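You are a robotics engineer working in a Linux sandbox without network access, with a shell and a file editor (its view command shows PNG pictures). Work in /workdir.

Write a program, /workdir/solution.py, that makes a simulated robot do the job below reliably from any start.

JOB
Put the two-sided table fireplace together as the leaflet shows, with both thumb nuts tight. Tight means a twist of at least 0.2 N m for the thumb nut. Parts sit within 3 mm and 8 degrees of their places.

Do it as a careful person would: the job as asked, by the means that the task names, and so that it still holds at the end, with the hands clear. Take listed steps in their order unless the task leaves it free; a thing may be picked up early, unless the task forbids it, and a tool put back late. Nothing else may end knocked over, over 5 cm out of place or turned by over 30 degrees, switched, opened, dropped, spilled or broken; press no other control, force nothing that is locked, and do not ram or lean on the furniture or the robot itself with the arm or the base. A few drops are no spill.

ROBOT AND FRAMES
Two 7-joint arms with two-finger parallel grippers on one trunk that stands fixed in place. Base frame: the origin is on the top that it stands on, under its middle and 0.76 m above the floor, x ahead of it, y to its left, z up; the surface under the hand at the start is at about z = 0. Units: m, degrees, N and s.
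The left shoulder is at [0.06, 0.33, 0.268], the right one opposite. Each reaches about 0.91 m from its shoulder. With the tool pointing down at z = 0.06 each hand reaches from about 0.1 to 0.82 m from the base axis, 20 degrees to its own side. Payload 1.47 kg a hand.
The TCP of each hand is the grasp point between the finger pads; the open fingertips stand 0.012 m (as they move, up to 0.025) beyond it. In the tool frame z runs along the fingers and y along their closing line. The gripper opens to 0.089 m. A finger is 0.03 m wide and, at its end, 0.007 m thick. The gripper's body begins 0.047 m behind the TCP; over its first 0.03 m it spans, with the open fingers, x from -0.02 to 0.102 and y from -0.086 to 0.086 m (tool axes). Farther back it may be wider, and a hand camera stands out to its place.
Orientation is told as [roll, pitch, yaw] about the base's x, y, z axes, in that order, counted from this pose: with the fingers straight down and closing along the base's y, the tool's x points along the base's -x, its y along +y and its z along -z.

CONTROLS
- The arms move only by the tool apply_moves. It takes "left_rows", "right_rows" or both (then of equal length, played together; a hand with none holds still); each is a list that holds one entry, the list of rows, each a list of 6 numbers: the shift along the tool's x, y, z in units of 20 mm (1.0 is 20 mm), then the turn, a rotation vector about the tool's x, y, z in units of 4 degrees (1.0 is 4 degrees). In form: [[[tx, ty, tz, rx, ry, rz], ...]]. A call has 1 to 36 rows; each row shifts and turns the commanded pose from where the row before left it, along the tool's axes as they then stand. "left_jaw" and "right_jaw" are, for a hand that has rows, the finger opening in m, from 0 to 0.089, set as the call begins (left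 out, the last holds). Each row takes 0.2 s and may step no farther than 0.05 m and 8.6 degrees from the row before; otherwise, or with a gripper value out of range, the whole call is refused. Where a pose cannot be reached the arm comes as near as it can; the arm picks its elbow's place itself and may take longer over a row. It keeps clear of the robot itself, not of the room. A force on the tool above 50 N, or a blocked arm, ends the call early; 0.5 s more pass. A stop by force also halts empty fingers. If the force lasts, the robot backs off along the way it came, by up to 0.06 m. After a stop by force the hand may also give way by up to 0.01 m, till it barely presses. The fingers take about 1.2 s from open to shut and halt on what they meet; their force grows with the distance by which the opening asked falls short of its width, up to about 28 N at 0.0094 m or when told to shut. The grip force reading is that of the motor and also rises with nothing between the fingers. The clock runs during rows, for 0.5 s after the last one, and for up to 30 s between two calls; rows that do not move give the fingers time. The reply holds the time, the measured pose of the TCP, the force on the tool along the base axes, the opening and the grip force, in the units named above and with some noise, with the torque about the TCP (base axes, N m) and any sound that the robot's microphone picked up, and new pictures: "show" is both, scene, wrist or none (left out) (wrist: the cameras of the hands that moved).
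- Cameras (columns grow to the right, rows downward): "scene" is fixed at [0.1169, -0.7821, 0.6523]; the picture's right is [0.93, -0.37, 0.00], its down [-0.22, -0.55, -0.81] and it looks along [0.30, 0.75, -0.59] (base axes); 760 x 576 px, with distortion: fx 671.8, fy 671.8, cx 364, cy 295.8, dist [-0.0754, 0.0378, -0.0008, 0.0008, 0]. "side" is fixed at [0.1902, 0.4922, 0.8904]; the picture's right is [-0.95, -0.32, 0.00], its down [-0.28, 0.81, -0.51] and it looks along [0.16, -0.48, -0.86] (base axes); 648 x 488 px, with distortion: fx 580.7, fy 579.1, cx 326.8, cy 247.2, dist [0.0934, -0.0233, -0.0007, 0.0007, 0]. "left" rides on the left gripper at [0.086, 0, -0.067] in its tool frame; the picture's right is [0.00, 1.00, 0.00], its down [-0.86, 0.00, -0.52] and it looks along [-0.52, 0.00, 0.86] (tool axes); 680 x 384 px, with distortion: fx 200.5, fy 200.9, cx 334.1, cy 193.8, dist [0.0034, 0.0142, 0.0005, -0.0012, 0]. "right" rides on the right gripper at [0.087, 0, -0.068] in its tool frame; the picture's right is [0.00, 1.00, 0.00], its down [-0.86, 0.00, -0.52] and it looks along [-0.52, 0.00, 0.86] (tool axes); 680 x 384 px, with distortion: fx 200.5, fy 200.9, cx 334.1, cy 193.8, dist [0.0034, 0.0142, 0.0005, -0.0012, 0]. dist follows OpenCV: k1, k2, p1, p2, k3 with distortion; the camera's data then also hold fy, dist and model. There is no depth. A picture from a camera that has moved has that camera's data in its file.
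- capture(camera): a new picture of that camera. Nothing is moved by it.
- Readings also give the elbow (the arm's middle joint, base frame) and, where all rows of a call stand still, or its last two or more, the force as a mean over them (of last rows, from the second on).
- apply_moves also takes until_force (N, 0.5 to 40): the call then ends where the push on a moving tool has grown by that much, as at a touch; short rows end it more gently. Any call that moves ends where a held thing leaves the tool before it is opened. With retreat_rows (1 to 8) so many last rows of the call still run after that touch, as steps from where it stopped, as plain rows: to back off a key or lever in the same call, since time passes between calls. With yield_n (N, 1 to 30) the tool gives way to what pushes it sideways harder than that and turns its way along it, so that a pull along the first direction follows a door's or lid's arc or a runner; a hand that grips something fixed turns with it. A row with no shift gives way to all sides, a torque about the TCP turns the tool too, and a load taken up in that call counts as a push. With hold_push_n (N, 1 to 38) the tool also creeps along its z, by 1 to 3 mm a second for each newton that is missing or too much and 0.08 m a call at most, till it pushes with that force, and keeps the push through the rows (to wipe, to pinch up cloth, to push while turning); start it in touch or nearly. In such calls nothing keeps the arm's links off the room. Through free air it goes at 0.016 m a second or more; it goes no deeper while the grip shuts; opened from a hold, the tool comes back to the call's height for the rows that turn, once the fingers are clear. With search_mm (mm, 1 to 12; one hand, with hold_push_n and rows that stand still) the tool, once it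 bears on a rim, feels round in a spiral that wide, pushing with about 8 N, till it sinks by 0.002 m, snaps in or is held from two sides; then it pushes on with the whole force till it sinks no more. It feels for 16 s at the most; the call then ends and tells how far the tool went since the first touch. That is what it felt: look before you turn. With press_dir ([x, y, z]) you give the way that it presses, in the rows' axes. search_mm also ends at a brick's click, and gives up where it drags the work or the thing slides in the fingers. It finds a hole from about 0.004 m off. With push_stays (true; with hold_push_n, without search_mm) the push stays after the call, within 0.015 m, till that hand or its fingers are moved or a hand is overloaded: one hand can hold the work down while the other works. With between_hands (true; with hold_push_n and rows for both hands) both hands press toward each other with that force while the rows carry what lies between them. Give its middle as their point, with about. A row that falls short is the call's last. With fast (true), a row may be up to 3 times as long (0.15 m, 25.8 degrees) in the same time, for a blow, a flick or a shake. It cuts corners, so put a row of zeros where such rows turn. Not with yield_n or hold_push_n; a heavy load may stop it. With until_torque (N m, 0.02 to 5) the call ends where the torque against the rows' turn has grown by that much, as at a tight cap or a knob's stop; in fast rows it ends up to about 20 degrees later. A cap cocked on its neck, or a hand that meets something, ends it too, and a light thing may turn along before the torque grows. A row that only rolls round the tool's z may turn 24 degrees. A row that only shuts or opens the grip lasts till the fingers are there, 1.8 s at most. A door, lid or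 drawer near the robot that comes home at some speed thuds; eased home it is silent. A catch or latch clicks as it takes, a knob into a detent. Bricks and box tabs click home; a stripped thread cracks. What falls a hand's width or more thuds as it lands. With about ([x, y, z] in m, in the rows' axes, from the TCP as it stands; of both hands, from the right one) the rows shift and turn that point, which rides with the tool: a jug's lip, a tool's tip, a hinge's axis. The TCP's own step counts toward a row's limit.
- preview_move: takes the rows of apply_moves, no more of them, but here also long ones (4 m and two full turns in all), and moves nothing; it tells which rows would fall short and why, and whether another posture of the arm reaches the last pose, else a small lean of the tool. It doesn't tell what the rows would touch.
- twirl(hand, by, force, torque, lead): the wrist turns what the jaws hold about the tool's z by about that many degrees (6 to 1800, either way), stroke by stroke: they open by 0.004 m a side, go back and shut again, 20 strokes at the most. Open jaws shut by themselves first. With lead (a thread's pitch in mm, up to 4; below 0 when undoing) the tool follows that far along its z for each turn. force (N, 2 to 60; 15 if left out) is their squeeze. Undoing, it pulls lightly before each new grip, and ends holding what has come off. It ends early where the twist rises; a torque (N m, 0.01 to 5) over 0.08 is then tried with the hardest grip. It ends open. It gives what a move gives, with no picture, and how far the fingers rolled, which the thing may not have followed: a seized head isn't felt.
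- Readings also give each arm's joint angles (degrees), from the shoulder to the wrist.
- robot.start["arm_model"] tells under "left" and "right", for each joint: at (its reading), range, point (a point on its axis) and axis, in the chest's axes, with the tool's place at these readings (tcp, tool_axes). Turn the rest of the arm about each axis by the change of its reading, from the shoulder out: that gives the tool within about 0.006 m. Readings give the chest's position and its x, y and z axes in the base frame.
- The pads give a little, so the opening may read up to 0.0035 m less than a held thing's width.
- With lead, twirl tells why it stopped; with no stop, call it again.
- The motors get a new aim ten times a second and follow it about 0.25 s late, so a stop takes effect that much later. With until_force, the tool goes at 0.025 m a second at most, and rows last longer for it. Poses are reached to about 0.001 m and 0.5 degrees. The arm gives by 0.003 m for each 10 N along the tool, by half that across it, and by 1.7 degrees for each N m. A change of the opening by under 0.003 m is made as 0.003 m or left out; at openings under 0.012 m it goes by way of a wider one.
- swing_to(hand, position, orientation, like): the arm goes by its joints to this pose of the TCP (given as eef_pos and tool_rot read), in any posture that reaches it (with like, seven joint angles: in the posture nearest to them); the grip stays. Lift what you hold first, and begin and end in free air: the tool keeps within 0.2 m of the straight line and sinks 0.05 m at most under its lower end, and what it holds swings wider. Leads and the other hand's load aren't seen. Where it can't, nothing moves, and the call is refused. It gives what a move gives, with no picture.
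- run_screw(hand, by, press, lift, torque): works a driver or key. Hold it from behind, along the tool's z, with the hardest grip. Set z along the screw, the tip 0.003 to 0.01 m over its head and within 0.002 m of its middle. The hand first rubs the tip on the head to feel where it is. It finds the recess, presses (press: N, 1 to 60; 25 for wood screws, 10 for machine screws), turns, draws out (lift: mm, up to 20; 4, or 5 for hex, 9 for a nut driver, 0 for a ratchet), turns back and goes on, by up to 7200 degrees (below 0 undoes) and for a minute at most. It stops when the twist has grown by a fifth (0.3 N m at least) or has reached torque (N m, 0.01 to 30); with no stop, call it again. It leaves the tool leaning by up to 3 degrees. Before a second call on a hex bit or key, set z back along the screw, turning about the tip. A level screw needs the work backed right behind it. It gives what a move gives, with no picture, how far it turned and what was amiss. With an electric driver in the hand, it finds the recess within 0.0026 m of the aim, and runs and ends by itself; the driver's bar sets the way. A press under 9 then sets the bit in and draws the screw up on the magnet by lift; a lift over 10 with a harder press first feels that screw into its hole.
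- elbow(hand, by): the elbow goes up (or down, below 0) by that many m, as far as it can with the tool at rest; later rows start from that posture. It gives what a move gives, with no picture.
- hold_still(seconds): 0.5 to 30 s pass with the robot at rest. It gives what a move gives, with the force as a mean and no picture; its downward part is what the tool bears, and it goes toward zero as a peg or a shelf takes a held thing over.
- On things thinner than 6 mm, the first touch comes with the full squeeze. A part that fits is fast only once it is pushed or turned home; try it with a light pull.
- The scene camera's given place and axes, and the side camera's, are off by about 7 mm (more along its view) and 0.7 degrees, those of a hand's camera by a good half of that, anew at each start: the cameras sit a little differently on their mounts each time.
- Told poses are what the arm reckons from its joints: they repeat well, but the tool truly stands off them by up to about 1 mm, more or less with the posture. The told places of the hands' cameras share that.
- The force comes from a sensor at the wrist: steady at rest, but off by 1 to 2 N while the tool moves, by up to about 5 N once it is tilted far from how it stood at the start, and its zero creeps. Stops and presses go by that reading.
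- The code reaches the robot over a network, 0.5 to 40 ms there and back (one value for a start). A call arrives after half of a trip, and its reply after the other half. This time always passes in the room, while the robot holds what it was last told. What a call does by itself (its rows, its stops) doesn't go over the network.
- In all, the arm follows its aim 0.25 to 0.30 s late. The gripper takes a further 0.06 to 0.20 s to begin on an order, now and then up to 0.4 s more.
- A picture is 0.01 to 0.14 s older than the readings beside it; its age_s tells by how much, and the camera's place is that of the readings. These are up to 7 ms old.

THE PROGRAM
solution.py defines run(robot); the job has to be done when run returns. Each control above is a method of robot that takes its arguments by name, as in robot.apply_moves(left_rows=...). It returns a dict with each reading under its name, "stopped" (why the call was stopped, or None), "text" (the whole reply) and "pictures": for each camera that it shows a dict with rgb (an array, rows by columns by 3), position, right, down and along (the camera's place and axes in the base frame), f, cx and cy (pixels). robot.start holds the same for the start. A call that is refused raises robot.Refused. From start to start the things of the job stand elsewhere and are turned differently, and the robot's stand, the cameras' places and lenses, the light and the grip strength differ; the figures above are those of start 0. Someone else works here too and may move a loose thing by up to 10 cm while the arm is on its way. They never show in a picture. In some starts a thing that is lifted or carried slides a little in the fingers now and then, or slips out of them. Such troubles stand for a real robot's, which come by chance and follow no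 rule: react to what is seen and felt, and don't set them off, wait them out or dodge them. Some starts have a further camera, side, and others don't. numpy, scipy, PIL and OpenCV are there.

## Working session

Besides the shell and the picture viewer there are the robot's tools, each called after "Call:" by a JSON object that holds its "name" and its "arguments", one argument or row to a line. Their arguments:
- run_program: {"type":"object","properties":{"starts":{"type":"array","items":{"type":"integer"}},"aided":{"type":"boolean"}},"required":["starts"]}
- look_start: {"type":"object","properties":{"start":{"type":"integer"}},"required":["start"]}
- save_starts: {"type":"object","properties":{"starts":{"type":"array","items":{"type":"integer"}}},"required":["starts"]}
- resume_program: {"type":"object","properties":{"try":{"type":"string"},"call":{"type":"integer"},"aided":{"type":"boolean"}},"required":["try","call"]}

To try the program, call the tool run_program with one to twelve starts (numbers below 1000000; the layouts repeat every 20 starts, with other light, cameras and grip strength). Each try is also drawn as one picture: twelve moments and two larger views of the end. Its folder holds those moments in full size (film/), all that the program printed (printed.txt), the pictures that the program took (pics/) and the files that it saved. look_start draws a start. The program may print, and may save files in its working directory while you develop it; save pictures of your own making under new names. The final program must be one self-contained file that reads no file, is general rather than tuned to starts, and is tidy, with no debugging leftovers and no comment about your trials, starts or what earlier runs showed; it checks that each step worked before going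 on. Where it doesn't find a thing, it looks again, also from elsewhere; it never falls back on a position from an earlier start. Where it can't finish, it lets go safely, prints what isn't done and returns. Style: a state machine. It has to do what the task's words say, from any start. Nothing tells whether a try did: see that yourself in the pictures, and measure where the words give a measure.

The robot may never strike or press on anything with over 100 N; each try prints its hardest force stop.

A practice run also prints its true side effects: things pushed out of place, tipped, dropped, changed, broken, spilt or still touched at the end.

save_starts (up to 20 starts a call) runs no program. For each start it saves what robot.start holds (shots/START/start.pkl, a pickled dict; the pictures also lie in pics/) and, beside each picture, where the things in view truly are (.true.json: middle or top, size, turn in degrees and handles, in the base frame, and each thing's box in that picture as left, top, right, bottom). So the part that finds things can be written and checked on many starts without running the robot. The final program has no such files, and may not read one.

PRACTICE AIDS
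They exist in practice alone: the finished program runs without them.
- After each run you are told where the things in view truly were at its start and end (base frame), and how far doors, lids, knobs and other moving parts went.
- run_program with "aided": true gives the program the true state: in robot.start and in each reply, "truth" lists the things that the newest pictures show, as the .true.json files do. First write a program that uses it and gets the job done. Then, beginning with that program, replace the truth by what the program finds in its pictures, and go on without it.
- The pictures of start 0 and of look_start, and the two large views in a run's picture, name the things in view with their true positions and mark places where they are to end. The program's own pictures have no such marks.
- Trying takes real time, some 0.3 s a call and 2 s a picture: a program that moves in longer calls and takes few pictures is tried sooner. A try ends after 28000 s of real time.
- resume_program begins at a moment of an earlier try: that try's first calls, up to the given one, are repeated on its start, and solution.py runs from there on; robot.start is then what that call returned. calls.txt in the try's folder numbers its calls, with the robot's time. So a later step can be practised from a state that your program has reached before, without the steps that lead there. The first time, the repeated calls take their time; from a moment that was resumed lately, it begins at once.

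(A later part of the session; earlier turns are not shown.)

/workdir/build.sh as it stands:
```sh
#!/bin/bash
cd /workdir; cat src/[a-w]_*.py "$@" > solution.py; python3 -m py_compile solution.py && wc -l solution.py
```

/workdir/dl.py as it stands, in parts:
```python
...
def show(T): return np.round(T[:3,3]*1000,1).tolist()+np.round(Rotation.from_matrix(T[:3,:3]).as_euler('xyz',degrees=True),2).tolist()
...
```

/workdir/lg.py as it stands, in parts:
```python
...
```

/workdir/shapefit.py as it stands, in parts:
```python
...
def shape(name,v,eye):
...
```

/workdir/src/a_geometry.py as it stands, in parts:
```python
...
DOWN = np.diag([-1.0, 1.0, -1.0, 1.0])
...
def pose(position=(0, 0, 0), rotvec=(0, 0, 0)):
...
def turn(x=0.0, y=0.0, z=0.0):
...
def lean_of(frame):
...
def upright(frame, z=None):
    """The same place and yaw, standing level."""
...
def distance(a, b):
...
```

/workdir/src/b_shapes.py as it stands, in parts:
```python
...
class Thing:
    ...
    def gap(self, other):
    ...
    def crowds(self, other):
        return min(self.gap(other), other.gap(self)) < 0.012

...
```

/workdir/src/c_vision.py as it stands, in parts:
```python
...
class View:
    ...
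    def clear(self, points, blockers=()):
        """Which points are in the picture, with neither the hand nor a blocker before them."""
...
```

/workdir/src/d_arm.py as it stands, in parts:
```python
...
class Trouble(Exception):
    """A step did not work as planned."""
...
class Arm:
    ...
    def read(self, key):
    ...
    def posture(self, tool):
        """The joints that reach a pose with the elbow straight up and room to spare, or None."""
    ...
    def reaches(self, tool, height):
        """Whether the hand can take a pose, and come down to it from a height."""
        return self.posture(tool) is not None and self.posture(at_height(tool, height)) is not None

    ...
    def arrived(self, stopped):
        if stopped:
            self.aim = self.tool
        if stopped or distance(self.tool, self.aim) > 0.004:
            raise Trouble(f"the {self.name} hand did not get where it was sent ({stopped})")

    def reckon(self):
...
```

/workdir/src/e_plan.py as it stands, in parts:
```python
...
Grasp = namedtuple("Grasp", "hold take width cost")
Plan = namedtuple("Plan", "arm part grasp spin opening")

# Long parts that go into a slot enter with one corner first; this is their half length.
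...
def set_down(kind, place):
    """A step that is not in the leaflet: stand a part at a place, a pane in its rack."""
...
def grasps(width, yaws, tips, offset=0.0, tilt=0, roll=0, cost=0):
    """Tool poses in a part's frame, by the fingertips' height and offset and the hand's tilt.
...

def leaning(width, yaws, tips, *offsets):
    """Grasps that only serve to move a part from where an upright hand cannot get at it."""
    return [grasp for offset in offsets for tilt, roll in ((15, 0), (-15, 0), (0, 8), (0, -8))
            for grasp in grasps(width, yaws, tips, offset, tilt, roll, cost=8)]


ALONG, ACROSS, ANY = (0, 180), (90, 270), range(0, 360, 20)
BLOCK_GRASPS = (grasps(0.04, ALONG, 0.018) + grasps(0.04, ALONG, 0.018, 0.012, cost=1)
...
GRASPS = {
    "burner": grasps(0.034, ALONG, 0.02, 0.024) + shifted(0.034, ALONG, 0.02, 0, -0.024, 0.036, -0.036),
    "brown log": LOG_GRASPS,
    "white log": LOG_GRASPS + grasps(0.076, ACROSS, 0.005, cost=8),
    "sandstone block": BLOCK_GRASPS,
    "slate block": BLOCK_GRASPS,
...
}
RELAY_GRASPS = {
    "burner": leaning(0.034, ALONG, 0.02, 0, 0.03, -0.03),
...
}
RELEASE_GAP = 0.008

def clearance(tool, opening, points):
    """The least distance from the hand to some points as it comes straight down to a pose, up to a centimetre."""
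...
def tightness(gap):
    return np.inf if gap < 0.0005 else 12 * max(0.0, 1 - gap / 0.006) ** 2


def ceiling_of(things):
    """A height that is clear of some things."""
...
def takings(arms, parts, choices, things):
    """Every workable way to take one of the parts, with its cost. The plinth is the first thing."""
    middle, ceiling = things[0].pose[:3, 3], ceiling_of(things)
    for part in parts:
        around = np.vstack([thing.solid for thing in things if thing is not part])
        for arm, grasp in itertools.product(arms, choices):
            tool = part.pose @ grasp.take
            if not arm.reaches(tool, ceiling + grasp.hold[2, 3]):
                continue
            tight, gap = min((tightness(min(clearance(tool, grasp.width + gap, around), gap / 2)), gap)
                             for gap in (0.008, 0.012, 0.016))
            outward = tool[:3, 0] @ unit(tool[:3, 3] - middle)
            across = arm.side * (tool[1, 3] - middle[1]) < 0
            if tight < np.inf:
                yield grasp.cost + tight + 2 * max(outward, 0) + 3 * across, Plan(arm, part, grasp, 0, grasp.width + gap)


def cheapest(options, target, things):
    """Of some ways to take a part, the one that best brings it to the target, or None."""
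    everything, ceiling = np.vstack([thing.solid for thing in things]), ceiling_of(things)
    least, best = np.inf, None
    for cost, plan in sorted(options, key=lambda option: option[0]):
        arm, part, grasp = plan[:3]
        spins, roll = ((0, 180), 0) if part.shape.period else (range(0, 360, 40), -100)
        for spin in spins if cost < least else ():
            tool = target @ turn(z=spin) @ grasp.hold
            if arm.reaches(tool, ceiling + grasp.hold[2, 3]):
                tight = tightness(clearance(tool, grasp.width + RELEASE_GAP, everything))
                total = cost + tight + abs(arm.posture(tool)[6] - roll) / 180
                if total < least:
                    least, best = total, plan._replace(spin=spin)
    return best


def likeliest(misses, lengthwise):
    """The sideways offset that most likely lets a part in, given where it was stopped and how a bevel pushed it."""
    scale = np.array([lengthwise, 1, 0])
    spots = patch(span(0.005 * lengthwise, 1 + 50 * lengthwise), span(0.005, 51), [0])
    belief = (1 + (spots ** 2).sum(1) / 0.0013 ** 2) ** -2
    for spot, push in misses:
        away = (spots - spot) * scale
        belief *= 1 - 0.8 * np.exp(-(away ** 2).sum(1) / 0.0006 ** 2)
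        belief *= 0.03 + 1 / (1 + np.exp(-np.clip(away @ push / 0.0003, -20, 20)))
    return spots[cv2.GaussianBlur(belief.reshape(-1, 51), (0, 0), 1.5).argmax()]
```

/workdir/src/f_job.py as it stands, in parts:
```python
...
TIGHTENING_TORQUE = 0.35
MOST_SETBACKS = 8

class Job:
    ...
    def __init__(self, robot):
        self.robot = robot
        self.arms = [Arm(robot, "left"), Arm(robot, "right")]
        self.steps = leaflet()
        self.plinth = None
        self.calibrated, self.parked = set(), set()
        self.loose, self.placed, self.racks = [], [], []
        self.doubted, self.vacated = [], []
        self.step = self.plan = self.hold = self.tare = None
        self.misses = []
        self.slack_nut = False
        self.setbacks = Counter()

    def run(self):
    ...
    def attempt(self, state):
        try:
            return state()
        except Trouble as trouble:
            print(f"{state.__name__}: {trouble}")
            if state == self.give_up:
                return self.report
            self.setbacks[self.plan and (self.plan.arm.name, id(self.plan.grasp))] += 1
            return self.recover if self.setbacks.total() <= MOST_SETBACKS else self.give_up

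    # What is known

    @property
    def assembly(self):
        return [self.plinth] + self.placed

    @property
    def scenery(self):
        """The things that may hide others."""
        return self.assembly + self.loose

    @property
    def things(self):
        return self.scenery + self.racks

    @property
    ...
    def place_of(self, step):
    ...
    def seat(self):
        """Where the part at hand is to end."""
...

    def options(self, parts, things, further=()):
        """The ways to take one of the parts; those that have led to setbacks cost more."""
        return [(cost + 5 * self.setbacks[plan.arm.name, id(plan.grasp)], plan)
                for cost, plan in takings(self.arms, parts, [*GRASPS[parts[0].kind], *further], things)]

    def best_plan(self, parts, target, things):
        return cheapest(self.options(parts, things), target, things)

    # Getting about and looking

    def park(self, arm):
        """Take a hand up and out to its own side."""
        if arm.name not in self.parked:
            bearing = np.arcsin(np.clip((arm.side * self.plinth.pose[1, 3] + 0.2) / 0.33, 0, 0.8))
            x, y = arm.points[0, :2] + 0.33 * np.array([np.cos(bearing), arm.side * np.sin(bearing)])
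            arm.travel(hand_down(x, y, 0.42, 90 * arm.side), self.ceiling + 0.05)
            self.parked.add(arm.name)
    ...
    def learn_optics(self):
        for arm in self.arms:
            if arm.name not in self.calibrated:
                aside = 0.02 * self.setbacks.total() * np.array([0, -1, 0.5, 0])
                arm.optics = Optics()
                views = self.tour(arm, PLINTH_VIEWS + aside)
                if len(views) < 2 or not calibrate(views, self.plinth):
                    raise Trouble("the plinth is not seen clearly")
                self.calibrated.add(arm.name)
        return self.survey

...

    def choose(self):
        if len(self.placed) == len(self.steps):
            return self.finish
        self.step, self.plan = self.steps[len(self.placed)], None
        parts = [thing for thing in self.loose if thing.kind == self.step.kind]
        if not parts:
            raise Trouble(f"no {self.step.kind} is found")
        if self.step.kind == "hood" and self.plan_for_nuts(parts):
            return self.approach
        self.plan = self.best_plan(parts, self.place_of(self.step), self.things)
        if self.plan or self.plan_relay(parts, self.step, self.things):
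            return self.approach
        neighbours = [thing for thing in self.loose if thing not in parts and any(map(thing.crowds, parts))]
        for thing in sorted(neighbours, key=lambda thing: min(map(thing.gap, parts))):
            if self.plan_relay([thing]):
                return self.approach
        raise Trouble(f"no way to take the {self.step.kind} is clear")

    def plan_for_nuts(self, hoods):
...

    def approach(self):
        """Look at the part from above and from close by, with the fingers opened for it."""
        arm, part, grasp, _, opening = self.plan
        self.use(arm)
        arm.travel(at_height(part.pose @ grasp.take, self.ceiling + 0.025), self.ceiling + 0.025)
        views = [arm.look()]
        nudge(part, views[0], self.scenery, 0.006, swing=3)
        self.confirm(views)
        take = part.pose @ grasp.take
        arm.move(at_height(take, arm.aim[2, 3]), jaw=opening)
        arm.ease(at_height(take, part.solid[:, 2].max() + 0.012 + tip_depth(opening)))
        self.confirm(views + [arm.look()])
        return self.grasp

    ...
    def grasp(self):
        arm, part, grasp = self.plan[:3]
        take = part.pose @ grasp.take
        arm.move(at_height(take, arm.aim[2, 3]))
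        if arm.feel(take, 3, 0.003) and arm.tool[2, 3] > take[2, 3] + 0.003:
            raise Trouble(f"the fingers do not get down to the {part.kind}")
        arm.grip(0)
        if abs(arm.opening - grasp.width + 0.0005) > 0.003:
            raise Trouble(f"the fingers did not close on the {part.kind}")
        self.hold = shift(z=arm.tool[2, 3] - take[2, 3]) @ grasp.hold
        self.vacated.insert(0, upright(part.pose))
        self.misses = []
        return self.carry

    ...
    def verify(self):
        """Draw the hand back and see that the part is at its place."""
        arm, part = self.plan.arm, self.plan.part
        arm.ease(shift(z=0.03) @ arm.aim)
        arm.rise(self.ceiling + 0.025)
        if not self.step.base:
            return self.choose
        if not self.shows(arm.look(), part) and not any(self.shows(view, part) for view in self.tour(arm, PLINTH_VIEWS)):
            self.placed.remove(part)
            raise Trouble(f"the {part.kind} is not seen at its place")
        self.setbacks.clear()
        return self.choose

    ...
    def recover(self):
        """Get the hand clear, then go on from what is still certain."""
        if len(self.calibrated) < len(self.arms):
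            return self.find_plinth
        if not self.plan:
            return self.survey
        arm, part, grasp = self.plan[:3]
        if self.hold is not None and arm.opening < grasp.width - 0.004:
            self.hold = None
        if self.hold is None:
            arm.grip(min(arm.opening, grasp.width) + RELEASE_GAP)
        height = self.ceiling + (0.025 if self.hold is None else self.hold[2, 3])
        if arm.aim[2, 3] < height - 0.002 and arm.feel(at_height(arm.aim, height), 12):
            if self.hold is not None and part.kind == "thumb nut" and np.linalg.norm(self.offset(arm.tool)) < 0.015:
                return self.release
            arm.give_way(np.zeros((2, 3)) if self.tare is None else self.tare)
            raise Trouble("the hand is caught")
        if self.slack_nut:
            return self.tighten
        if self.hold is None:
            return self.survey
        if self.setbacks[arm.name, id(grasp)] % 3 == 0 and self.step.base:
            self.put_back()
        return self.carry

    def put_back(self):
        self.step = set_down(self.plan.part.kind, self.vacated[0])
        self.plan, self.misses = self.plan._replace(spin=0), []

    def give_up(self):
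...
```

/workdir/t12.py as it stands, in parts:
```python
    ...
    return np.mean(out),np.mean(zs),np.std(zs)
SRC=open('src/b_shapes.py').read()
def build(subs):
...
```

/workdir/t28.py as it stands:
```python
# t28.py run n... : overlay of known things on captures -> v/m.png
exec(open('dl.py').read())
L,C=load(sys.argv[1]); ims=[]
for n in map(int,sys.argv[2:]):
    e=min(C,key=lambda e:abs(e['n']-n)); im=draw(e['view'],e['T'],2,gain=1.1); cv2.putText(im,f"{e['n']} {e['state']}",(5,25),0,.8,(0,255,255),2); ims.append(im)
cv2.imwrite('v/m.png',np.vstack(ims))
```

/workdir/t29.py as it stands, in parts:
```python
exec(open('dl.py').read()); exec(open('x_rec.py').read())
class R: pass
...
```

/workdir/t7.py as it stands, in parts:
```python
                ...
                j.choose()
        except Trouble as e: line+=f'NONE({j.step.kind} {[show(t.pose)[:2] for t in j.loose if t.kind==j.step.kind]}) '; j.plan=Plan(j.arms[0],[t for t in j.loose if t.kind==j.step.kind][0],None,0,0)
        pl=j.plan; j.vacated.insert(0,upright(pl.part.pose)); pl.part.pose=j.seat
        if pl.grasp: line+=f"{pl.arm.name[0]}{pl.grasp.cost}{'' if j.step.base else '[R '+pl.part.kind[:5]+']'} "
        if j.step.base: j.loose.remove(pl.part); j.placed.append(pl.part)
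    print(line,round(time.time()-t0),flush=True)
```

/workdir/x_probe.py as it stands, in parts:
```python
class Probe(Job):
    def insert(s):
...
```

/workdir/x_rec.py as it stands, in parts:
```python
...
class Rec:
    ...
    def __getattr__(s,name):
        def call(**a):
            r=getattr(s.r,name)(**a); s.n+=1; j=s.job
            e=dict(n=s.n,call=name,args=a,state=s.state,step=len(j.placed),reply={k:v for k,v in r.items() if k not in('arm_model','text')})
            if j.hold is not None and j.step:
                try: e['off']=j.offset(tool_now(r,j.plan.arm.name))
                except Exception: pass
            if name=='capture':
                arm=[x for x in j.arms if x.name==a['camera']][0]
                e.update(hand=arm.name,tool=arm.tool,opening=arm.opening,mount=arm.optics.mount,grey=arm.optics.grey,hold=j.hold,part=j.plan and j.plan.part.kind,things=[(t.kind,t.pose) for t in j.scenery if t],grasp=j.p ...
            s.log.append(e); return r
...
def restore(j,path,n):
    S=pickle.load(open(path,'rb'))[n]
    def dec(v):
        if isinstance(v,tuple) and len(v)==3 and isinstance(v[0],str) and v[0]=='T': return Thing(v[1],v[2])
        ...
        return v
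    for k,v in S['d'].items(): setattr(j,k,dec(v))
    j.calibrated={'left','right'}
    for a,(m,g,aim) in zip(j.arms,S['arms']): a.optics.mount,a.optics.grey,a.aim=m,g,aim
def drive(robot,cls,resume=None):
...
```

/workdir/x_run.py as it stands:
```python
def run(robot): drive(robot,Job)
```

Call:
{"name": "run_program", "arguments": {
  "starts": [4]
}}

```text
start 4: the program ran to its end; ended at 23 s after 21 calls; force stops 0; side effects: none; picture: runs/015_start4/film.png
truly, at the start (base frame, m): burner middle [0.406, 0.253, 0.035], turned 91.0 degrees; brown log middle [0.466, 0.233, 0.014], turned -92.0 degrees; white log middle [0.245, -0.22, 0.014], turned 0.0 degrees; sandstone block middle [0.21, 0.281, 0.023], turned -2.0 degrees; sandstone block middle [0.35, 0.185, 0.023], turned -1.0 degrees; slate block middle [0.21, 0.185, 0.023], turned 0.0 degrees; slate block middle [0.28, 0.281, 0.023], turned 1.0 degrees; sandstone block middle [0.35, 0.281, 0.023], turned 2.0 degrees; sandstone block middle [0.281, 0.197, 0.023], turned 0.0 degrees; glass pane middle [0.415, -0.216, 0.066], turned 0.0 degrees; glass pane middle [0.415, -0.258, 0.066], turned 0.0 degrees; fireplace hood middle [0.34, -0.355, 0.029], turned 0.0 degrees; thumb nut middle [0.212, -0.269, 0.013], turned 90.0 degrees; thumb nut middle [0.282, -0.269, 0.013], turned 90.0 degrees; kettle lid middle [0.484, 0.446, 0.215], turned to -0.0 degrees (shut 0.0, open 82.0); leaflet middle [0.609, -0.018, 0.133], turned -91.0 degrees
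truly, at the end (base frame, m): burner middle [0.406, 0.253, 0.035], turned 91.0 degrees; brown log middle [0.466, 0.233, 0.014], turned -92.0 degrees; white log middle [0.245, -0.22, 0.014], turned 0.0 degrees; sandstone block middle [0.21, 0.281, 0.023], turned -2.0 degrees; sandstone block middle [0.35, 0.185, 0.023], turned -1.0 degrees; slate block middle [0.21, 0.185, 0.023], turned 0.0 degrees; slate block middle [0.28, 0.281, 0.023], turned 1.0 degrees; sandstone block middle [0.35, 0.281, 0.023], turned 2.0 degrees; sandstone block middle [0.281, 0.197, 0.023], turned 0.0 degrees; glass pane middle [0.415, -0.216, 0.066], turned 0.0 degrees; glass pane middle [0.415, -0.258, 0.066], turned 0.0 degrees; fireplace hood middle [0.34, -0.355, 0.029], turned 0.0 degrees; thumb nut middle [0.212, -0.269, 0.013], turned 90.0 degrees; thumb nut middle [0.282, -0.269, 0.013], turned 90.0 degrees; kettle lid middle [0.484, 0.446, 0.215], turned to -0.0 degrees (shut 0.0, open 82.0); fireplace parts tray middle [0.34, 0.233, 0.006], turned -90.0 degrees
truly, parts that move: kettle lid turns from 0 (shut) to 82 (open) degrees: -0 at the start, -0 to -0 on the way, -0 at the end
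own 0.21 0.281 180 -22 every row is in reach
own 0.21 0.281 0 15 no posture
own 0.186 0.273 180 -25 every row is in reach
own 0.186 0.273 0 25 no posture
own 0.17 0.3 180 -30 every row is in reach
own 0.15 0.3 180 -35 every row is in reach
other r=0.179 0.22 0.25 90 0 the right arm refused a move: it found no way there; nothing moved
other r=0.175 0.21 0.24 90 0 the right arm refused a move: it found no way there; nothing moved
other r=0.180 0.24 0.33 90 0 no posture
other r=0.180 0.24 0.33 180 0 no posture
other r=0.177 0.23 0.28 180 0 every row is in reach
other r=0.191 0.2 0.2 90 0 the right arm refused a move: it found no way there; nothing moved
other r=0.191 0.2 0.2 -90 0 the right arm refused a move: it found no way there; nothing moved
other r=0.186 0.17 0.18 90 0 every row is in reach
```

```bash
cd /workdir && python3 - <<'EOF'
p='src/e_plan.py'; s=open(p).read()
s=s.replace('''Plan = namedtuple("Plan", "arm part grasp spin opening")
''','''Plan = namedtuple("Plan", "arm part grasp opening cost step spin", defaults=(None, 0))
NO_PLAN = Plan(None, None, None, 0, np.inf)
''')
a=s.index('def leaning('); b=s.index('ALONG, ACROSS, ANY =')
s=s[:a]+'''def leaning(width, yaws, tips, *offsets):
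    """Grasps that only serve to move a part from where an upright hand cannot get at it."""
    return [grasp for offset, tilt, roll in itertools.product(offsets, (0, 15, -15, -23, -31), (0, 8, -8))
            for grasp in grasps(width, yaws, tips + 0.0001 * abs(tilt), offset, tilt, roll, abs(tilt) / 8 + abs(roll) / 2)]


'''+s[b:]
a=s.index('RELAY_GRASPS = {'); b=s.index('RELEASE_GAP = ')
s=s[:a]+'''BLOCK_RELAY_GRASPS = leaning(0.04, ALONG, 0.017, 0) + leaning(0.056, ACROSS, 0.017, 0)
RELAY_GRASPS = {
    "burner": leaning(0.034, ALONG, 0.018, 0, 0.025, -0.025),
    "brown log": leaning(0.02, ALONG, 0.006, 0, 0.025, -0.025),
    "white log": leaning(0.02, ALONG, 0.006, 0, 0.02, -0.02) + leaning(0.076, ACROSS, 0.006, 0),
    "sandstone block": BLOCK_RELAY_GRASPS,
    "slate block": BLOCK_RELAY_GRASPS,
    "hood": leaning(0.036, ALONG + ACROSS, 0.033, 0),
    "thumb nut": leaning(0.026, range(0, 360, 30), 0.006, 0),
}
RELAY_COST = 8
'''+s[b:]
s=s.replace("12 * max(0.0, 1 - gap / 0.006) ** 2","40 * max(0.0, 1 - gap / 0.005) ** 2")
s=s.replace("yield grasp.cost + tight + 2 * max(outward, 0) + 3 * across, Plan(arm, part, grasp, 0, grasp.width + gap)",
            "yield Plan(arm, part, grasp, grasp.width + gap, grasp.cost + tight + 2 * max(outward, 0) + 3 * across)")
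a=s.index('def cheapest('); b=s.index('def likeliest')
s=s[:a]+'''def cheapest(*plans):
    return min(plans, key=lambda plan: plan.cost)


def bring(options, step, target, things):
    """Of some ways to take a part, the one that best brings it to a step's target."""
    everything, ceiling = np.vstack([thing.solid for thing in things]), ceiling_of(things)
    best = NO_PLAN
    for plan in sorted(options, key=lambda option: option.cost):
        arm, part, grasp = plan[:3]
        spins, roll = ((0, 180), 0) if part.shape.period else (range(0, 360, 40), -100)
        for spin in spins if plan.cost < best.cost else ():
            tool = target @ turn(z=spin) @ grasp.hold
            if arm.reaches(tool, ceiling + grasp.hold[2, 3]):
                cost = plan.cost + tightness(clearance(tool, grasp.width + RELEASE_GAP, everything))
                cost += abs(arm.posture(tool)[6] - roll) / 180
                best = cheapest(best, plan._replace(cost=cost, step=step, spin=spin))
    return best


'''+s[b:]
open(p,'w').write(s)

p='src/d_arm.py'; s=open(p).read()
s=s.replace('''        """Whether the hand can take a pose, and come down to it from a height."""
        return self.posture(tool)''','''        """Whether the hand can take a pose, clear of the other arm's base, and come down to it from a height."""
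        if np.linalg.norm(tool[:2, 3] - self.points[0, :2] * (1, -1)) < 0.2:
            return False
        return self.posture(tool)''')
s=s.replace('''        if stopped:
            self.aim = self.tool
        if stopped or distance(self.tool, self.aim) > 0.004:
''','''        if stopped or distance(self.tool, self.aim) > 0.004:
            self.aim = self.tool
''')
open(p,'w').write(s)

p='src/f_job.py'; s=open(p).read()
a=s.index('    def options(self'); b=s.index('    # Getting about')
s=s[:a]+'''    # Planning

    def options(self, parts, choices, things):
        """The ways to take one of the parts; an arm and a grasp cost more after a setback."""
        return [plan._replace(cost=plan.cost + 3 * self.setbacks[plan.arm] + 5 * self.setbacks[plan.arm, id(plan.grasp)])
                for plan in takings(self.arms, parts, choices, things)]

    def plan_direct(self, parts, step, things):
        return bring(self.options(parts, GRASPS[step.kind], things), step, self.place_of(step), things)

    def plan_relay(self, parts, things, step=None):
        """Plan to move one of the parts to a free place; with a step, to one from which it can go on to its seat."""
        kind = parts[0].kind
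        options = self.options(parts, GRASPS[kind] + RELAY_GRASPS[kind], things) if kind in RELAY_GRASPS else []
        front = self.plinth.pose[:3, 3] * (1, 1, 0) - 0.14 * X
        places = [pose(front + y * Y, (0, 0, yaw)) for y in (0, 0.08, -0.08) for yaw in (90, 0)]
        places += [thing.pose for thing in self.vacated if thing.kind == kind]
        for place in places if options else ():
            moved = Thing(kind, place)
            if not any(map(moved.crowds, self.things)):
                plan = bring(options, set_down(kind, place), place, things)
                later = [thing for thing in things if thing is not plan.part]
                cost = plan.cost + RELAY_COST + (self.plan_direct([moved], step, later).cost if step else 0)
                if cost < np.inf:
                    return plan._replace(cost=cost)
        return NO_PLAN

    def plan_step(self, parts, step, things):
        plan = self.plan_direct(parts, step, things)
        return plan if plan.cost < RELAY_COST + 2 else cheapest(plan, self.plan_relay(parts, things, step))

    def plan_room(self, parts, step, neighbour):
        """Plan to move a part that stands in the way of a step's parts."""
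        later = self.plan_step(parts, step, [thing for thing in self.things if thing is not neighbour])
        plan = self.plan_relay([neighbour], self.things)
        return plan._replace(cost=plan.cost + min(later.cost, 100))

'''+s[b:]
a=s.index('    def choose(self)'); b=s.index('    def approach')
s=s[:a]+'''    def choose(self):
        """Plan the leaflet's next step, or else a move that makes it possible."""
        if len(self.placed) == len(self.steps):
            return self.finish
        step, self.plan = self.steps[len(self.placed)], None
        parts = [thing for thing in self.loose if thing.kind == step.kind]
        if not parts:
            raise Trouble(f"no {step.kind} is found")
        plan = self.plan_step(parts, step, self.things)
        for thing in self.loose:
            if plan.cost > RELAY_COST + 2 and thing not in parts and any(map(thing.crowds, parts)):
                plan = cheapest(plan, self.plan_room(parts, step, thing))
        if plan.cost == np.inf:
            raise Trouble(f"no way to take the {step.kind} is clear")
        self.plan = plan
        return self.approach

'''+s[b:]
s=s.replace("arm, part, grasp, _, opening = self.plan","arm, part, grasp, opening = self.plan[:4]")
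s=s.replace("self.step = self.plan = self.hold = self.tare = None","self.plan = self.hold = self.tare = None")
s=s.replace('''    @property
    def assembly(self):''','''    @property
    def step(self):
        return self.plan.step

    @property
    def assembly(self):''')
s=s.replace('''            self.setbacks[self.plan and (self.plan.arm.name, id(self.plan.grasp))] += 1
            return self.recover if self.setbacks.total() <= MOST_SETBACKS else self.give_up
''','''            self.setbacks.update([None, self.plan.arm, (self.plan.arm, id(self.plan.grasp))] if self.plan else [None])
            return self.recover if self.setbacks[None] <= MOST_SETBACKS else self.give_up
''')
s=s.replace("0.02 * self.setbacks.total()","0.02 * self.setbacks[None]")
s=s.replace("self.vacated.insert(0, upright(part.pose))","self.vacated.insert(0, Thing(part.kind, upright(part.pose)))")
s=s.replace("self.setbacks[arm.name, id(grasp)] % 3","self.setbacks[arm, id(grasp)] % 3")
s=s.replace('''        self.step = set_down(self.plan.part.kind, self.vacated[0])
        self.plan, self.misses = self.plan._replace(spin=0), []
''','''        self.plan = self.plan._replace(step=set_down(self.plan.part.kind, self.vacated[0].pose), spin=0)
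        self.misses = []
''')
open(p,'w').write(s)
p='src/b_shapes.py'; s=open(p).read()
s=s.replace("other.gap(self)) < 0.012","other.gap(self)) < 0.025")
open(p,'w').write(s)

p='x_rec.py'; s=open(p).read()
s=s.replace("if j.hold is not None and j.step:","if j.hold is not None and j.plan:")
s=s.replace("    for k,v in S['d'].items(): setattr(j,k,dec(v))\n","    for k,v in S['d'].items(): setattr(j,k,dec(v))\n    j.vacated=[v if isinstance(v,Thing) else Thing('rack',v) for v in j.vacated]\n")
open(p,'w').write(s)
p='t7.py'; s=open(p).read()
a=s.index("        except Trouble as e:")
s=s[:a]+'''        except Trouble as e:
            st=j.steps[len(j.placed)]; line+=f'NONE({st.kind} {[show(t.pose)[:2] for t in j.loose if t.kind==st.kind]}) '; j.plan=Plan(j.arms[0],[t for t in j.loose if t.kind==st.kind][0],None,0,0,st)
        pl=j.plan; j.vacated.insert(0,Thing(pl.part.kind,upright(pl.part.pose))); pl.part.pose=j.seat
        if pl.grasp: line+=f"{pl.arm.name[0]}{pl.cost:.0f}{'' if j.step.base else '[R '+pl.part.kind[:5]+' t%d'%lean_of(pl.grasp.take@DOWN)+']'} "
        if j.step.base: j.loose.remove(pl.part); j.placed.append(pl.part)
    print(line,round(time.time()-t0),flush=True)
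'''
open(p,'w').write(s)
EOF
(timeout 560 python3 t7.py 0 0 10 > /tmp/a.txt 2>&1 &  timeout 560 python3 t7.py 0 10 20 > /tmp/b.txt 2>&1; wait); cat /tmp/a.txt /tmp/b.txt
```

```text
0: l2 l0 r0 l10 l3 l0 l0 l0 r3 r0 r0 r0 r0 l20[R thumb t31] r0  31
1: l2 l0 r10[R white t14] l0 l3 l3 l0 l0 l0 l4 r1 r1 r0 r0 r2  8
2: l6 l0 r4 l3 l4 l0 r3 l0 l11[R sands t14] l0 r0 r0 r0 r0 r10[R thumb t14] r0  11
3: l2 l0 r1 l3 l3 l0 l0 l0 l0 r1 r1 r0 r0 r0  9
4: l4 l0 r1 l3 l3 l0 r3 l0 l11[R sands t14] l0 r0 r0 r0 r0 r10[R thumb t14] r0  11
5: l0 l0 r1 l3 l3 l0 l0 l0 l4 r1 r1 r0 r0 r2  7
6: l0 l0 r0 l3 l3 l0 r3 l0 l11[R sands t14] l0 r0 r0 r0 r0 r0  10
7: l2 l0 r1 l3 l3 l0 l0 l0 l11[R sands t14] l0 r0 r0 r0 r0 r10[R thumb t14] r0  12
8: l0 l0 r1 l3 l3 l0 l0 l0 l0 r1 r1 r0 r0 r2  9
9: l2 l0 r1 l3 l3 l2 r3 l0 l11[R sands t14] l0 r0 r0 r0 r0 r10[R thumb t14] r0  12
10: l0 l0 r0 l3 l3 l0 r3 l0 l1 r0 r0 r0 r0 r0  9
11: l0 l0 l3 l3 l3 l0 l0 l0 l3 r1 r1 r0 r0 r2  8
12: l2 l0 l4 l3 l3 l0 l0 l0 l0 r1 r1 r0 r0 r2  9
13: l2 l0 r1 l3 l3 l2 r3 l0 l11[R sands t14] l0 r0 r0 r0 r0 r10[R thumb t14] r0  12
14: l2 l0 r0 l3 l3 l0 l0 l0 r3 r0 r1 r0 r0 r0  9
15: l0 l0 r1 l3 l3 l2 r3 l0 l11[R sands t14] l0 r0 r0 r0 r0 r10[R thumb t14] r0  11
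16: l2 l0 r0 l3 l3 l0 l0 l0 l1 r0 r0 r0 r0 r2  9
17: l2 l0 r1 l3 l5 l4 r5 l0 l11[R sands t22] l0 r0 r0 r0 r0 r10[R thumb t14] r0  11
18: l2 l0 r1 l3 l3 l0 l1 l0 l0 r1 r1 r0 r0 r2  9
19: l2 l0 r1 l3 l3 l0 r3 l0 l11[R sands t14] l0 r0 r0 r0 r0 r10[R thumb t14] r0  12
```

```bash
cd /workdir && python3 - <<'EOF'
p='src/f_job.py'; s=open(p).read()
s=s.replace('''            self.setbacks.update([None, self.plan.arm, (self.plan.arm, id(self.plan.grasp))] if self.plan else [None])
            return self.recover if self.setbacks[None] <= MOST_SETBACKS else self.give_up
''','''            self.detours += 1
            if self.plan:
                self.setbacks.update([self.plan.arm, (self.plan.arm, id(self.plan.grasp))])
            return self.recover if self.detours <= MOST_DETOURS else self.give_up
''')
s=s.replace("MOST_SETBACKS = 8","MOST_DETOURS = 10")
s=s.replace("0.02 * self.setbacks[None]","0.02 * self.detours")
s=s.replace("        self.setbacks = Counter()\n","        self.setbacks, self.detours = Counter(), 0\n")
s=s.replace('''        if not self.step.base:
            return self.choose
''','''        if not self.step.base:
            self.detours += 1
            return self.choose if self.detours <= MOST_DETOURS else self.give_up
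''')
s=s.replace("        self.setbacks.clear()\n","        self.setbacks, self.detours = Counter(), 0\n")
open(p,'w').write(s)
EOF
./build.sh x_rec.py x_run.py
```

```text
1618 solution.py
```

Call:
{"name": "run_program", "arguments": {
  "starts": [2,8,20,1]
}}

```text
start 2: the program ran to its end; ended at 1209 s after 675 calls; force stops 0; side effects: none; picture: runs/016_start2/film.png
truly, at the start (base frame, m): burner middle [0.403, 0.226, 0.035], turned -89.0 degrees; brown log middle [0.461, 0.225, 0.014], turned -93.0 degrees; white log middle [0.245, -0.22, 0.014], turned 0.0 degrees; sandstone block middle [0.207, 0.279, 0.023], turned -3.0 degrees; sandstone block middle [0.343, 0.205, 0.023], turned 86.0 degrees; slate block middle [0.204, 0.183, 0.023], turned -1.0 degrees; slate block middle [0.277, 0.277, 0.023], turned 0.0 degrees; sandstone block middle [0.347, 0.276, 0.023], turned 1.0 degrees; sandstone block middle [0.274, 0.181, 0.023], turned 2.0 degrees; glass pane middle [0.415, -0.216, 0.066], turned 0.0 degrees; glass pane middle [0.415, -0.258, 0.066], turned 0.0 degrees; fireplace hood middle [0.34, -0.355, 0.029], turned 0.0 degrees; thumb nut middle [0.203, -0.279, 0.013], turned 112.0 degrees; thumb nut middle [0.278, -0.257, 0.013], turned -97.0 degrees; kettle lid middle [0.484, 0.446, 0.215], turned to -0.0 degrees (shut 0.0, open 82.0); fireplace plinth middle [0.37, -0.035, 0.078], turned -90.0 degrees
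truly, at the end (base frame, m): burner middle [0.37, -0.036, 0.05], turned -90.0 degrees; brown log middle [0.369, -0.036, 0.059], turned -90.0 degrees; white log middle [0.37, -0.036, 0.077], turned -90.0 degrees; sandstone block middle [0.37, 0.065, 0.126], turned 90.0 degrees; sandstone block middle [0.369, 0.065, 0.054], turned -90.0 degrees; slate block middle [0.37, 0.065, 0.09], turned 90.0 degrees; slate block middle [0.371, -0.135, 0.09], turned 90.0 degrees; sandstone block middle [0.369, -0.134, 0.054], turned 90.0 degrees; sandstone block middle [0.371, -0.135, 0.126], turned 90.0 degrees; glass pane middle [0.316, -0.214, 0.08], turned 1.0 degrees; glass pane middle [0.41, -0.034, 0.081], turned -90.0 degrees; fireplace hood middle [0.34, -0.355, 0.029], turned 0.0 degrees; thumb nut middle [0.203, -0.279, 0.013], turned 112.0 degrees; thumb nut middle [0.277, -0.257, 0.013], turned -97.0 degrees; water jug middle [0.24, 0.52, 0.105], turned 110.0 degrees; kettle middle [0.457, 0.453, 0.114], turned 165.0 degrees
truly, parts that move: kettle lid turns from 0 (shut) to 82 (open) degrees: -0 at the start, -0 to -0 on the way, -0 at the end
approach: the glass pane is not where it was seen
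  [446] step 10
enter: the glass pane does not go in
  [518] step 10
align: the right hand met something on its way
  [524] step 10
enter: the glass pane does not go in
  [569] step 10
enter: the glass pane does not go in
  [614] step 10
level_off: the glass pane does not go in at both ends
  [647] step 10
align: the right hand met something on its way
  [653] step 10
align: the glass pane is not seen in the hand
  [657] step 10
align: the glass pane is not seen in the hand
  [660] step 10
align: the right hand met something on its way
  [665] step 10
align: the glass pane is not seen in the hand
Not done: place the glass pane, place the hood, place the thumb nut, place the thumb nut

start 8: the program ran to its end; ended at 1345 s after 595 calls; force stops 0; side effects: none; picture: runs/016_start8/film.png
truly, at the start (base frame, m): burner middle [0.462, 0.169, 0.035], turned -102.0 degrees; brown log middle [0.516, 0.183, 0.014], turned -92.0 degrees; white log middle [0.293, -0.272, 0.014], turned -2.0 degrees; sandstone block middle [0.26, 0.231, 0.023], turned -2.0 degrees; sandstone block middle [0.4, 0.135, 0.023], turned -1.0 degrees; slate block middle [0.26, 0.135, 0.023], turned 0.0 degrees; slate block middle [0.33, 0.231, 0.023], turned 1.0 degrees; sandstone block middle [0.4, 0.231, 0.023], turned 2.0 degrees; sandstone block middle [0.33, 0.135, 0.023], turned 3.0 degrees; glass pane middle [0.463, -0.274, 0.066], turned -2.0 degrees; glass pane middle [0.462, -0.316, 0.066], turned -2.0 degrees; fireplace hood middle [0.383, -0.41, 0.029], turned -2.0 degrees; thumb nut middle [0.258, -0.319, 0.013], turned 88.0 degrees; thumb nut middle [0.328, -0.322, 0.013], turned 88.0 degrees; kettle lid middle [0.534, 0.396, 0.215], turned to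 -0.0 degrees (shut 0.0, open 82.0); fireplace plinth middle [0.42, -0.085, 0.078], turned -90.0 degrees
truly, at the end (base frame, m): burner middle [0.418, -0.085, 0.05], turned -89.0 degrees; brown log middle [0.419, -0.084, 0.059], turned -89.0 degrees; white log middle [0.419, -0.085, 0.077], turned -89.0 degrees; sandstone block middle [0.417, 0.015, 0.126], turned 91.0 degrees; sandstone block middle [0.419, -0.185, 0.054], turned 91.0 degrees; slate block middle [0.42, -0.184, 0.09], turned 91.0 degrees; slate block middle [0.417, 0.015, 0.09], turned 91.0 degrees; sandstone block middle [0.417, 0.015, 0.054], turned 91.0 degrees; sandstone block middle [0.42, -0.184, 0.126], turned 91.0 degrees; glass pane middle [0.378, -0.086, 0.081], turned 91.0 degrees; glass pane middle [0.458, -0.085, 0.081], turned 91.0 degrees; fireplace hood middle [0.419, -0.085, 0.168], turned -89.0 degrees; thumb nut middle [0.417, 0.015, 0.156], turned -172.0 degrees; thumb nut middle [0.42, -0.185, 0.156], turned -143.0 degrees; kettle lid middle [0.534, 0.396, 0.215], turned to -0.0 degrees (shut 0.0, open 82.0); water jug middle [0.29, 0.47, 0.105], turned 110.0 degrees
truly, parts that move: kettle lid turns from 0 (shut) to 82 (open) degrees: -0 at the start, -0 to -0 on the way, -0 at the end
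level_off: the glass pane does not go in at both ends
  [435] step 10
start_thread: the thumb nut does not take the thread
  [560] step 13
The fireplace is put together and both nuts are tight.

start 20: the program ran to its end; ended at 1806 s after 892 calls; force stops 0; side effects: none; picture: runs/016_start20/film.png
truly, at the start (base frame, m): burner middle [0.458, 0.233, 0.035], turned -88.0 degrees; brown log middle [0.516, 0.233, 0.014], turned -92.0 degrees; white log middle [0.294, -0.213, 0.014], turned -1.0 degrees; sandstone block middle [0.26, 0.281, 0.023], turned -2.0 degrees; sandstone block middle [0.4, 0.185, 0.023], turned -1.0 degrees; slate block middle [0.26, 0.185, 0.023], turned 0.0 degrees; slate block middle [0.33, 0.281, 0.023], turned 1.0 degrees; sandstone block middle [0.4, 0.281, 0.023], turned 2.0 degrees; sandstone block middle [0.33, 0.185, 0.023], turned 3.0 degrees; glass pane middle [0.464, -0.211, 0.066], turned -1.0 degrees; glass pane middle [0.464, -0.253, 0.066], turned -1.0 degrees; fireplace hood middle [0.388, -0.349, 0.029], turned -1.0 degrees; thumb nut middle [0.29, -0.259, 0.013], turned 3.0 degrees; thumb nut middle [0.365, -0.213, 0.013], turned -73.0 degrees; kettle lid middle [0.534, 0.446, 0.215], turned to -0.0 degrees (shut 0.0, open 82.0); kettle middle [0.507, 0.454, 0.114], turned 165.0 degrees
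truly, at the end (base frame, m): burner middle [0.42, -0.035, 0.05], turned -90.0 degrees; brown log middle [0.42, -0.036, 0.059], turned 90.0 degrees; white log middle [0.421, -0.036, 0.077], turned 90.0 degrees; sandstone block middle [0.42, 0.066, 0.126], turned 90.0 degrees; sandstone block middle [0.42, -0.135, 0.126], turned -90.0 degrees; slate block middle [0.42, -0.135, 0.09], turned 90.0 degrees; slate block middle [0.42, 0.065, 0.09], turned 90.0 degrees; sandstone block middle [0.419, 0.065, 0.054], turned 90.0 degrees; sandstone block middle [0.42, -0.134, 0.054], turned -90.0 degrees; glass pane middle [0.38, -0.034, 0.081], turned -90.0 degrees; glass pane middle [0.46, -0.034, 0.081], turned -90.0 degrees; fireplace hood middle [0.42, -0.035, 0.168], turned -90.0 degrees; thumb nut middle [0.42, -0.135, 0.156], turned 117.0 degrees; thumb nut middle [0.42, 0.065, 0.156], turned 20.0 degrees; kettle lid middle [0.534, 0.446, 0.215], turned to -0.0 degrees (shut 0.0, open 82.0); water jug middle [0.29, 0.52, 0.105], turned 110.0 degrees
truly, parts that move: kettle lid turns from 0 (shut) to 82 (open) degrees: -0 at the start, -0 to -0 on the way, -0 at the end
enter: the brown log does not go in
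  [130] step 1
enter: the brown log does not go in
  [175] step 1
enter: the brown log does not go in
  [220] step 1
enter: the brown log does not go in
  [293] step 1
enter: the brown log does not go in
  [338] step 1
enter: the brown log does not go in
  [384] step 1
The fireplace is put together and both nuts are tight.

start 1: the program ran to its end; ended at 1394 s after 391 calls; force stops 0; side effects: none; picture: runs/016_start1/film.png
truly, at the start (base frame, m): burner middle [0.391, 0.175, 0.035], turned -89.0 degrees; brown log middle [0.449, 0.174, 0.014], turned -93.0 degrees; white log middle [0.169, -0.232, 0.009], turned 39.0 degrees; sandstone block middle [0.194, 0.225, 0.023], turned -3.0 degrees; sandstone block middle [0.333, 0.127, 0.023], turned -2.0 degrees; slate block middle [0.194, 0.152, 0.023], turned 4.0 degrees; slate block middle [0.264, 0.205, 0.023], turned -151.0 degrees; sandstone block middle [0.334, 0.223, 0.023], turned 1.0 degrees; sandstone block middle [0.263, 0.128, 0.023], turned 2.0 degrees; glass pane middle [0.415, -0.265, 0.066], turned 0.0 degrees; glass pane middle [0.415, -0.307, 0.066], turned 0.0 degrees; fireplace hood middle [0.34, -0.405, 0.029], turned 0.0 degrees; thumb nut middle [0.258, -0.296, 0.013], turned 1.0 degrees; thumb nut middle [0.3, -0.307, 0.013], turned 175.0 degrees; kettle lid middle [0.484, 0.396, 0.215], turned to -0.0 degrees (shut 0.0, open 82.0); fireplace plinth middle [0.37, -0.085, 0.078], turned -90.0 degrees
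truly, at the end (base frame, m): burner middle [0.371, -0.085, 0.05], turned -90.0 degrees; brown log middle [0.371, -0.085, 0.059], turned -90.0 degrees; white log middle [0.19, -0.206, 0.01], turned 39.0 degrees; sandstone block middle [0.194, 0.225, 0.023], turned -3.0 degrees; sandstone block middle [0.333, 0.127, 0.023], turned -2.0 degrees; slate block middle [0.194, 0.152, 0.023], turned 4.0 degrees; slate block middle [0.264, 0.205, 0.023], turned -151.0 degrees; sandstone block middle [0.334, 0.223, 0.023], turned 1.0 degrees; sandstone block middle [0.263, 0.128, 0.023], turned 2.0 degrees; glass pane middle [0.415, -0.265, 0.066], turned 0.0 degrees; glass pane middle [0.415, -0.307, 0.066], turned 0.0 degrees; fireplace hood middle [0.34, -0.405, 0.029], turned 0.0 degrees; thumb nut middle [0.258, -0.296, 0.013], turned 1.0 degrees; thumb nut middle [0.3, -0.307, 0.013], turned 175.0 degrees; kettle lid middle [0.484, 0.396, 0.215], turned to -0.0 degrees (shut 0.0, open 82.0); kettle middle [0.457, 0.404, 0.114], turned 165.0 degrees
truly, parts that move: kettle lid turns from 0 (shut) to 82 (open) degrees: -0 at the start, -0 to -0 on the way, -0 at the end
carry: the right hand did not get where it was sent (stopped in row 5 (right hand): the held thing left the tool; the commanded pose is now the measured one)
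  [120] step 2
choose: no white log is found
  [157] step 2
approach: the white log is not where it was seen
  [173] step 2
approach: the white log is not where it was seen
  [191] step 2
choose: no white log is found
  [228] step 2
approach: the white log is not where it was seen
  [245] step 2
choose: no white log is found
  [282] step 2
approach: the white log is not where it was seen
  [299] step 2
choose: no white log is found
  [336] step 2
approach: the white log is not where it was seen
  [353] step 2
choose: no white log is found
Not done: place the white log, place the sandstone block, place the sandstone block, place the slate block, place the slate block, place the sandstone block, place the sandstone block, place the glass pane, place the glass pane, place the hood, place the thumb nut, place the thumb nut
```

```bash
cd /workdir; python3 lg.py 016_start20 76 104 | cut -c1-170; python3 t28.py 016_start20 84 88
```

```text
76 approac hold_ r   [ 292.2 -564.1  420.3] [  0.   0. -90.] F [ 0.   0.  -0.3] w 88.7  
77 approac capture l
78 approac apply l 1r [0.5 0.2 0. ]  [517.5 256.7 204.6] [-0.1  0.1 88.3] F [-0.4 -0.1 -0.3] w 31.6  
79 approac apply l 35r [  0.   0. 143.] uf4 [517.5 256.   61.2] [-0.1  0.1 88.3] F [-0.3 -0.2  0. ] w 31.6  
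80 approac hold_ r   [ 292.2 -564.   420.3] [  0.   0. -90.] F [-0.2  0.1 -0.2] w 88.7  
81 approac capture l
82 grasp apply l 1r [-1.3  0.1  0. ]  [517.2 257.8  61.4] [-0.1  0.1 87.8] F [-0.3 -0.2 -0.3] w 31.6  
83 grasp apply l 10r [ 0.   0.  27.2] uf3 [517.5 257.3  34.2] [-0.1  0.1 87.8] F [-0.3 -0.3  0.1] w 31.6  
84 grasp apply l 1r [0. 0. 0.]  [517.5 257.3  34.2] [-0.1  0.1 87.8] F [-0.3 -0.4  0.3] w 20.1  
85 carry apply l 4r [ -0.   0. -20.]  [517.1 257.   54.3] [-0.1  0.1 87.8] F [-0.2 -0.1 -0.7] w 20.1 [268.5 -95.2 -25.9] 
86 carry apply l 4r [  -0.     0.  -154.4]  [517.2 257.9 208. ] [ 0.   0.1 87.8] F [-0.2 -0.1 -0.9] w 20.1 [269.4 -95.3 127.8] 
87 carry swing l   [421.3  48.  209.3] [ 0.   0.  89.8] F [-0.4  0.  -0.5] w 20.1 [ 59.4  -0.4 129.1] 
88 align hold_ r   [ 292.2 -564.1  420.2] [  0.   0. -90.] F [-0.2  0.1 -0.1] w 88.7 [ 59.7  -0.5 128.8] 
89 align capture l
90 align apply l 4r [63.5  0.1  0.2]  [420.5 -15.5 209.4] [-0.1  0.4 90.5] F [-0.6 -0.1 -0.3] w 20.1 [ -0.6   0.4 130.7] 
91 align apply l 23r [-0.6 -0.  90.5] uf4 [421.6 -15.7 119.4] [ 0.   0.5 90.6] F [-0.1 -0.1 -0.3] w 20.1 [-0.8 -0.7 40.7] 
92 align hold_ r   [ 292.1 -564.1  420.2] [  0.   0. -90.] F [-0.1  0.2 -0.2] w 88.7 [-0.8 -0.7 40.9] 
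93 align capture l
94 enter apply l 1r [-1.3 -0.1  0.2]  [421.4 -14.2 119.4] [ 0.   0.5 90.5] F [-0.3  0.  -0.5] w 20.1 [-0.6 -0.4 40.9] 
95 enter apply l 2r [-0.6  0.4  4.8]  [420.4 -13.9 114.2] [ 0.   0.5 90.6] F [-0.3 -0.2 -0.4] w 20.1 [-0.3  0.5 35.7] 
96 enter apply l 19r [-0.1 -0.  11. ] uf1.5 [420.3 -14.  109.4] [ 0.   0.5 90.6] F [-0.2 -0.4  0.3] w 20.1 [-0.4  0.6 30.9] the force on the tool changed 
97 enter apply l 3r [-0. -0.  1.]  [420.4 -14.1 109.4] [ 0.   0.5 90.6] F [-0.7  0.   2.5] w 20.1 [-0.5  0.5 30.9] 
98 enter apply l 2r [-0.8 -0.4 -2.1]  [420.9 -12.7 110. ] [ 0.   0.5 90.6] F [-0.3 -0.3 -0.4] w 20.1 [ 0.9  0.  31.5] 
99 enter apply l 12r [-0. -0.  7.] uf1.5 [420.9 -13.1 109.4] [ 0.   0.5 90.6] F [-0.4 -0.2  0.1] w 20.1 [ 0.5  0.  30.9] the force on the tool changed 
100 enter apply l 3r [-0. -0.  1.]  [420.9 -13.1 109.4] [ 0.   0.5 90.6] F [-0.9  0.3  2.4] w 20.1 [ 0.5  0.  30.9] 
101 enter apply l 2r [-0.   0.9 -2.1]  [420.  -13.6 110.5] [ 0.   0.5 90.6] F [-0.4 -0.2 -0.5] w 20.1 [-0.   0.9 32. ] 
102 enter apply l 12r [-0. -0.  7.] uf1.5 [420.9 -12.9 109.2] [ 0.   0.5 90.6] F [-0.4 -0.2  0.4] w 20.1 [ 0.7  0.  30.7] the force on the tool changed 
103 enter apply l 3r [-0. -0.  1.]  [420.3 -13.4 109.2] [-0.1  0.6 90.5] F [ 0.6 -0.6  2.2] w 20.1 [ 0.1  0.6 30.8] 
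104 enter apply l 2r [-1.1 -1.1 -2.1]  [421.3 -11.6 110.2] [ 0.   0.5 90.6] F [-0.4 -0.2 -0.3] w 20.1 [ 2.  -0.4 31.7] 
```

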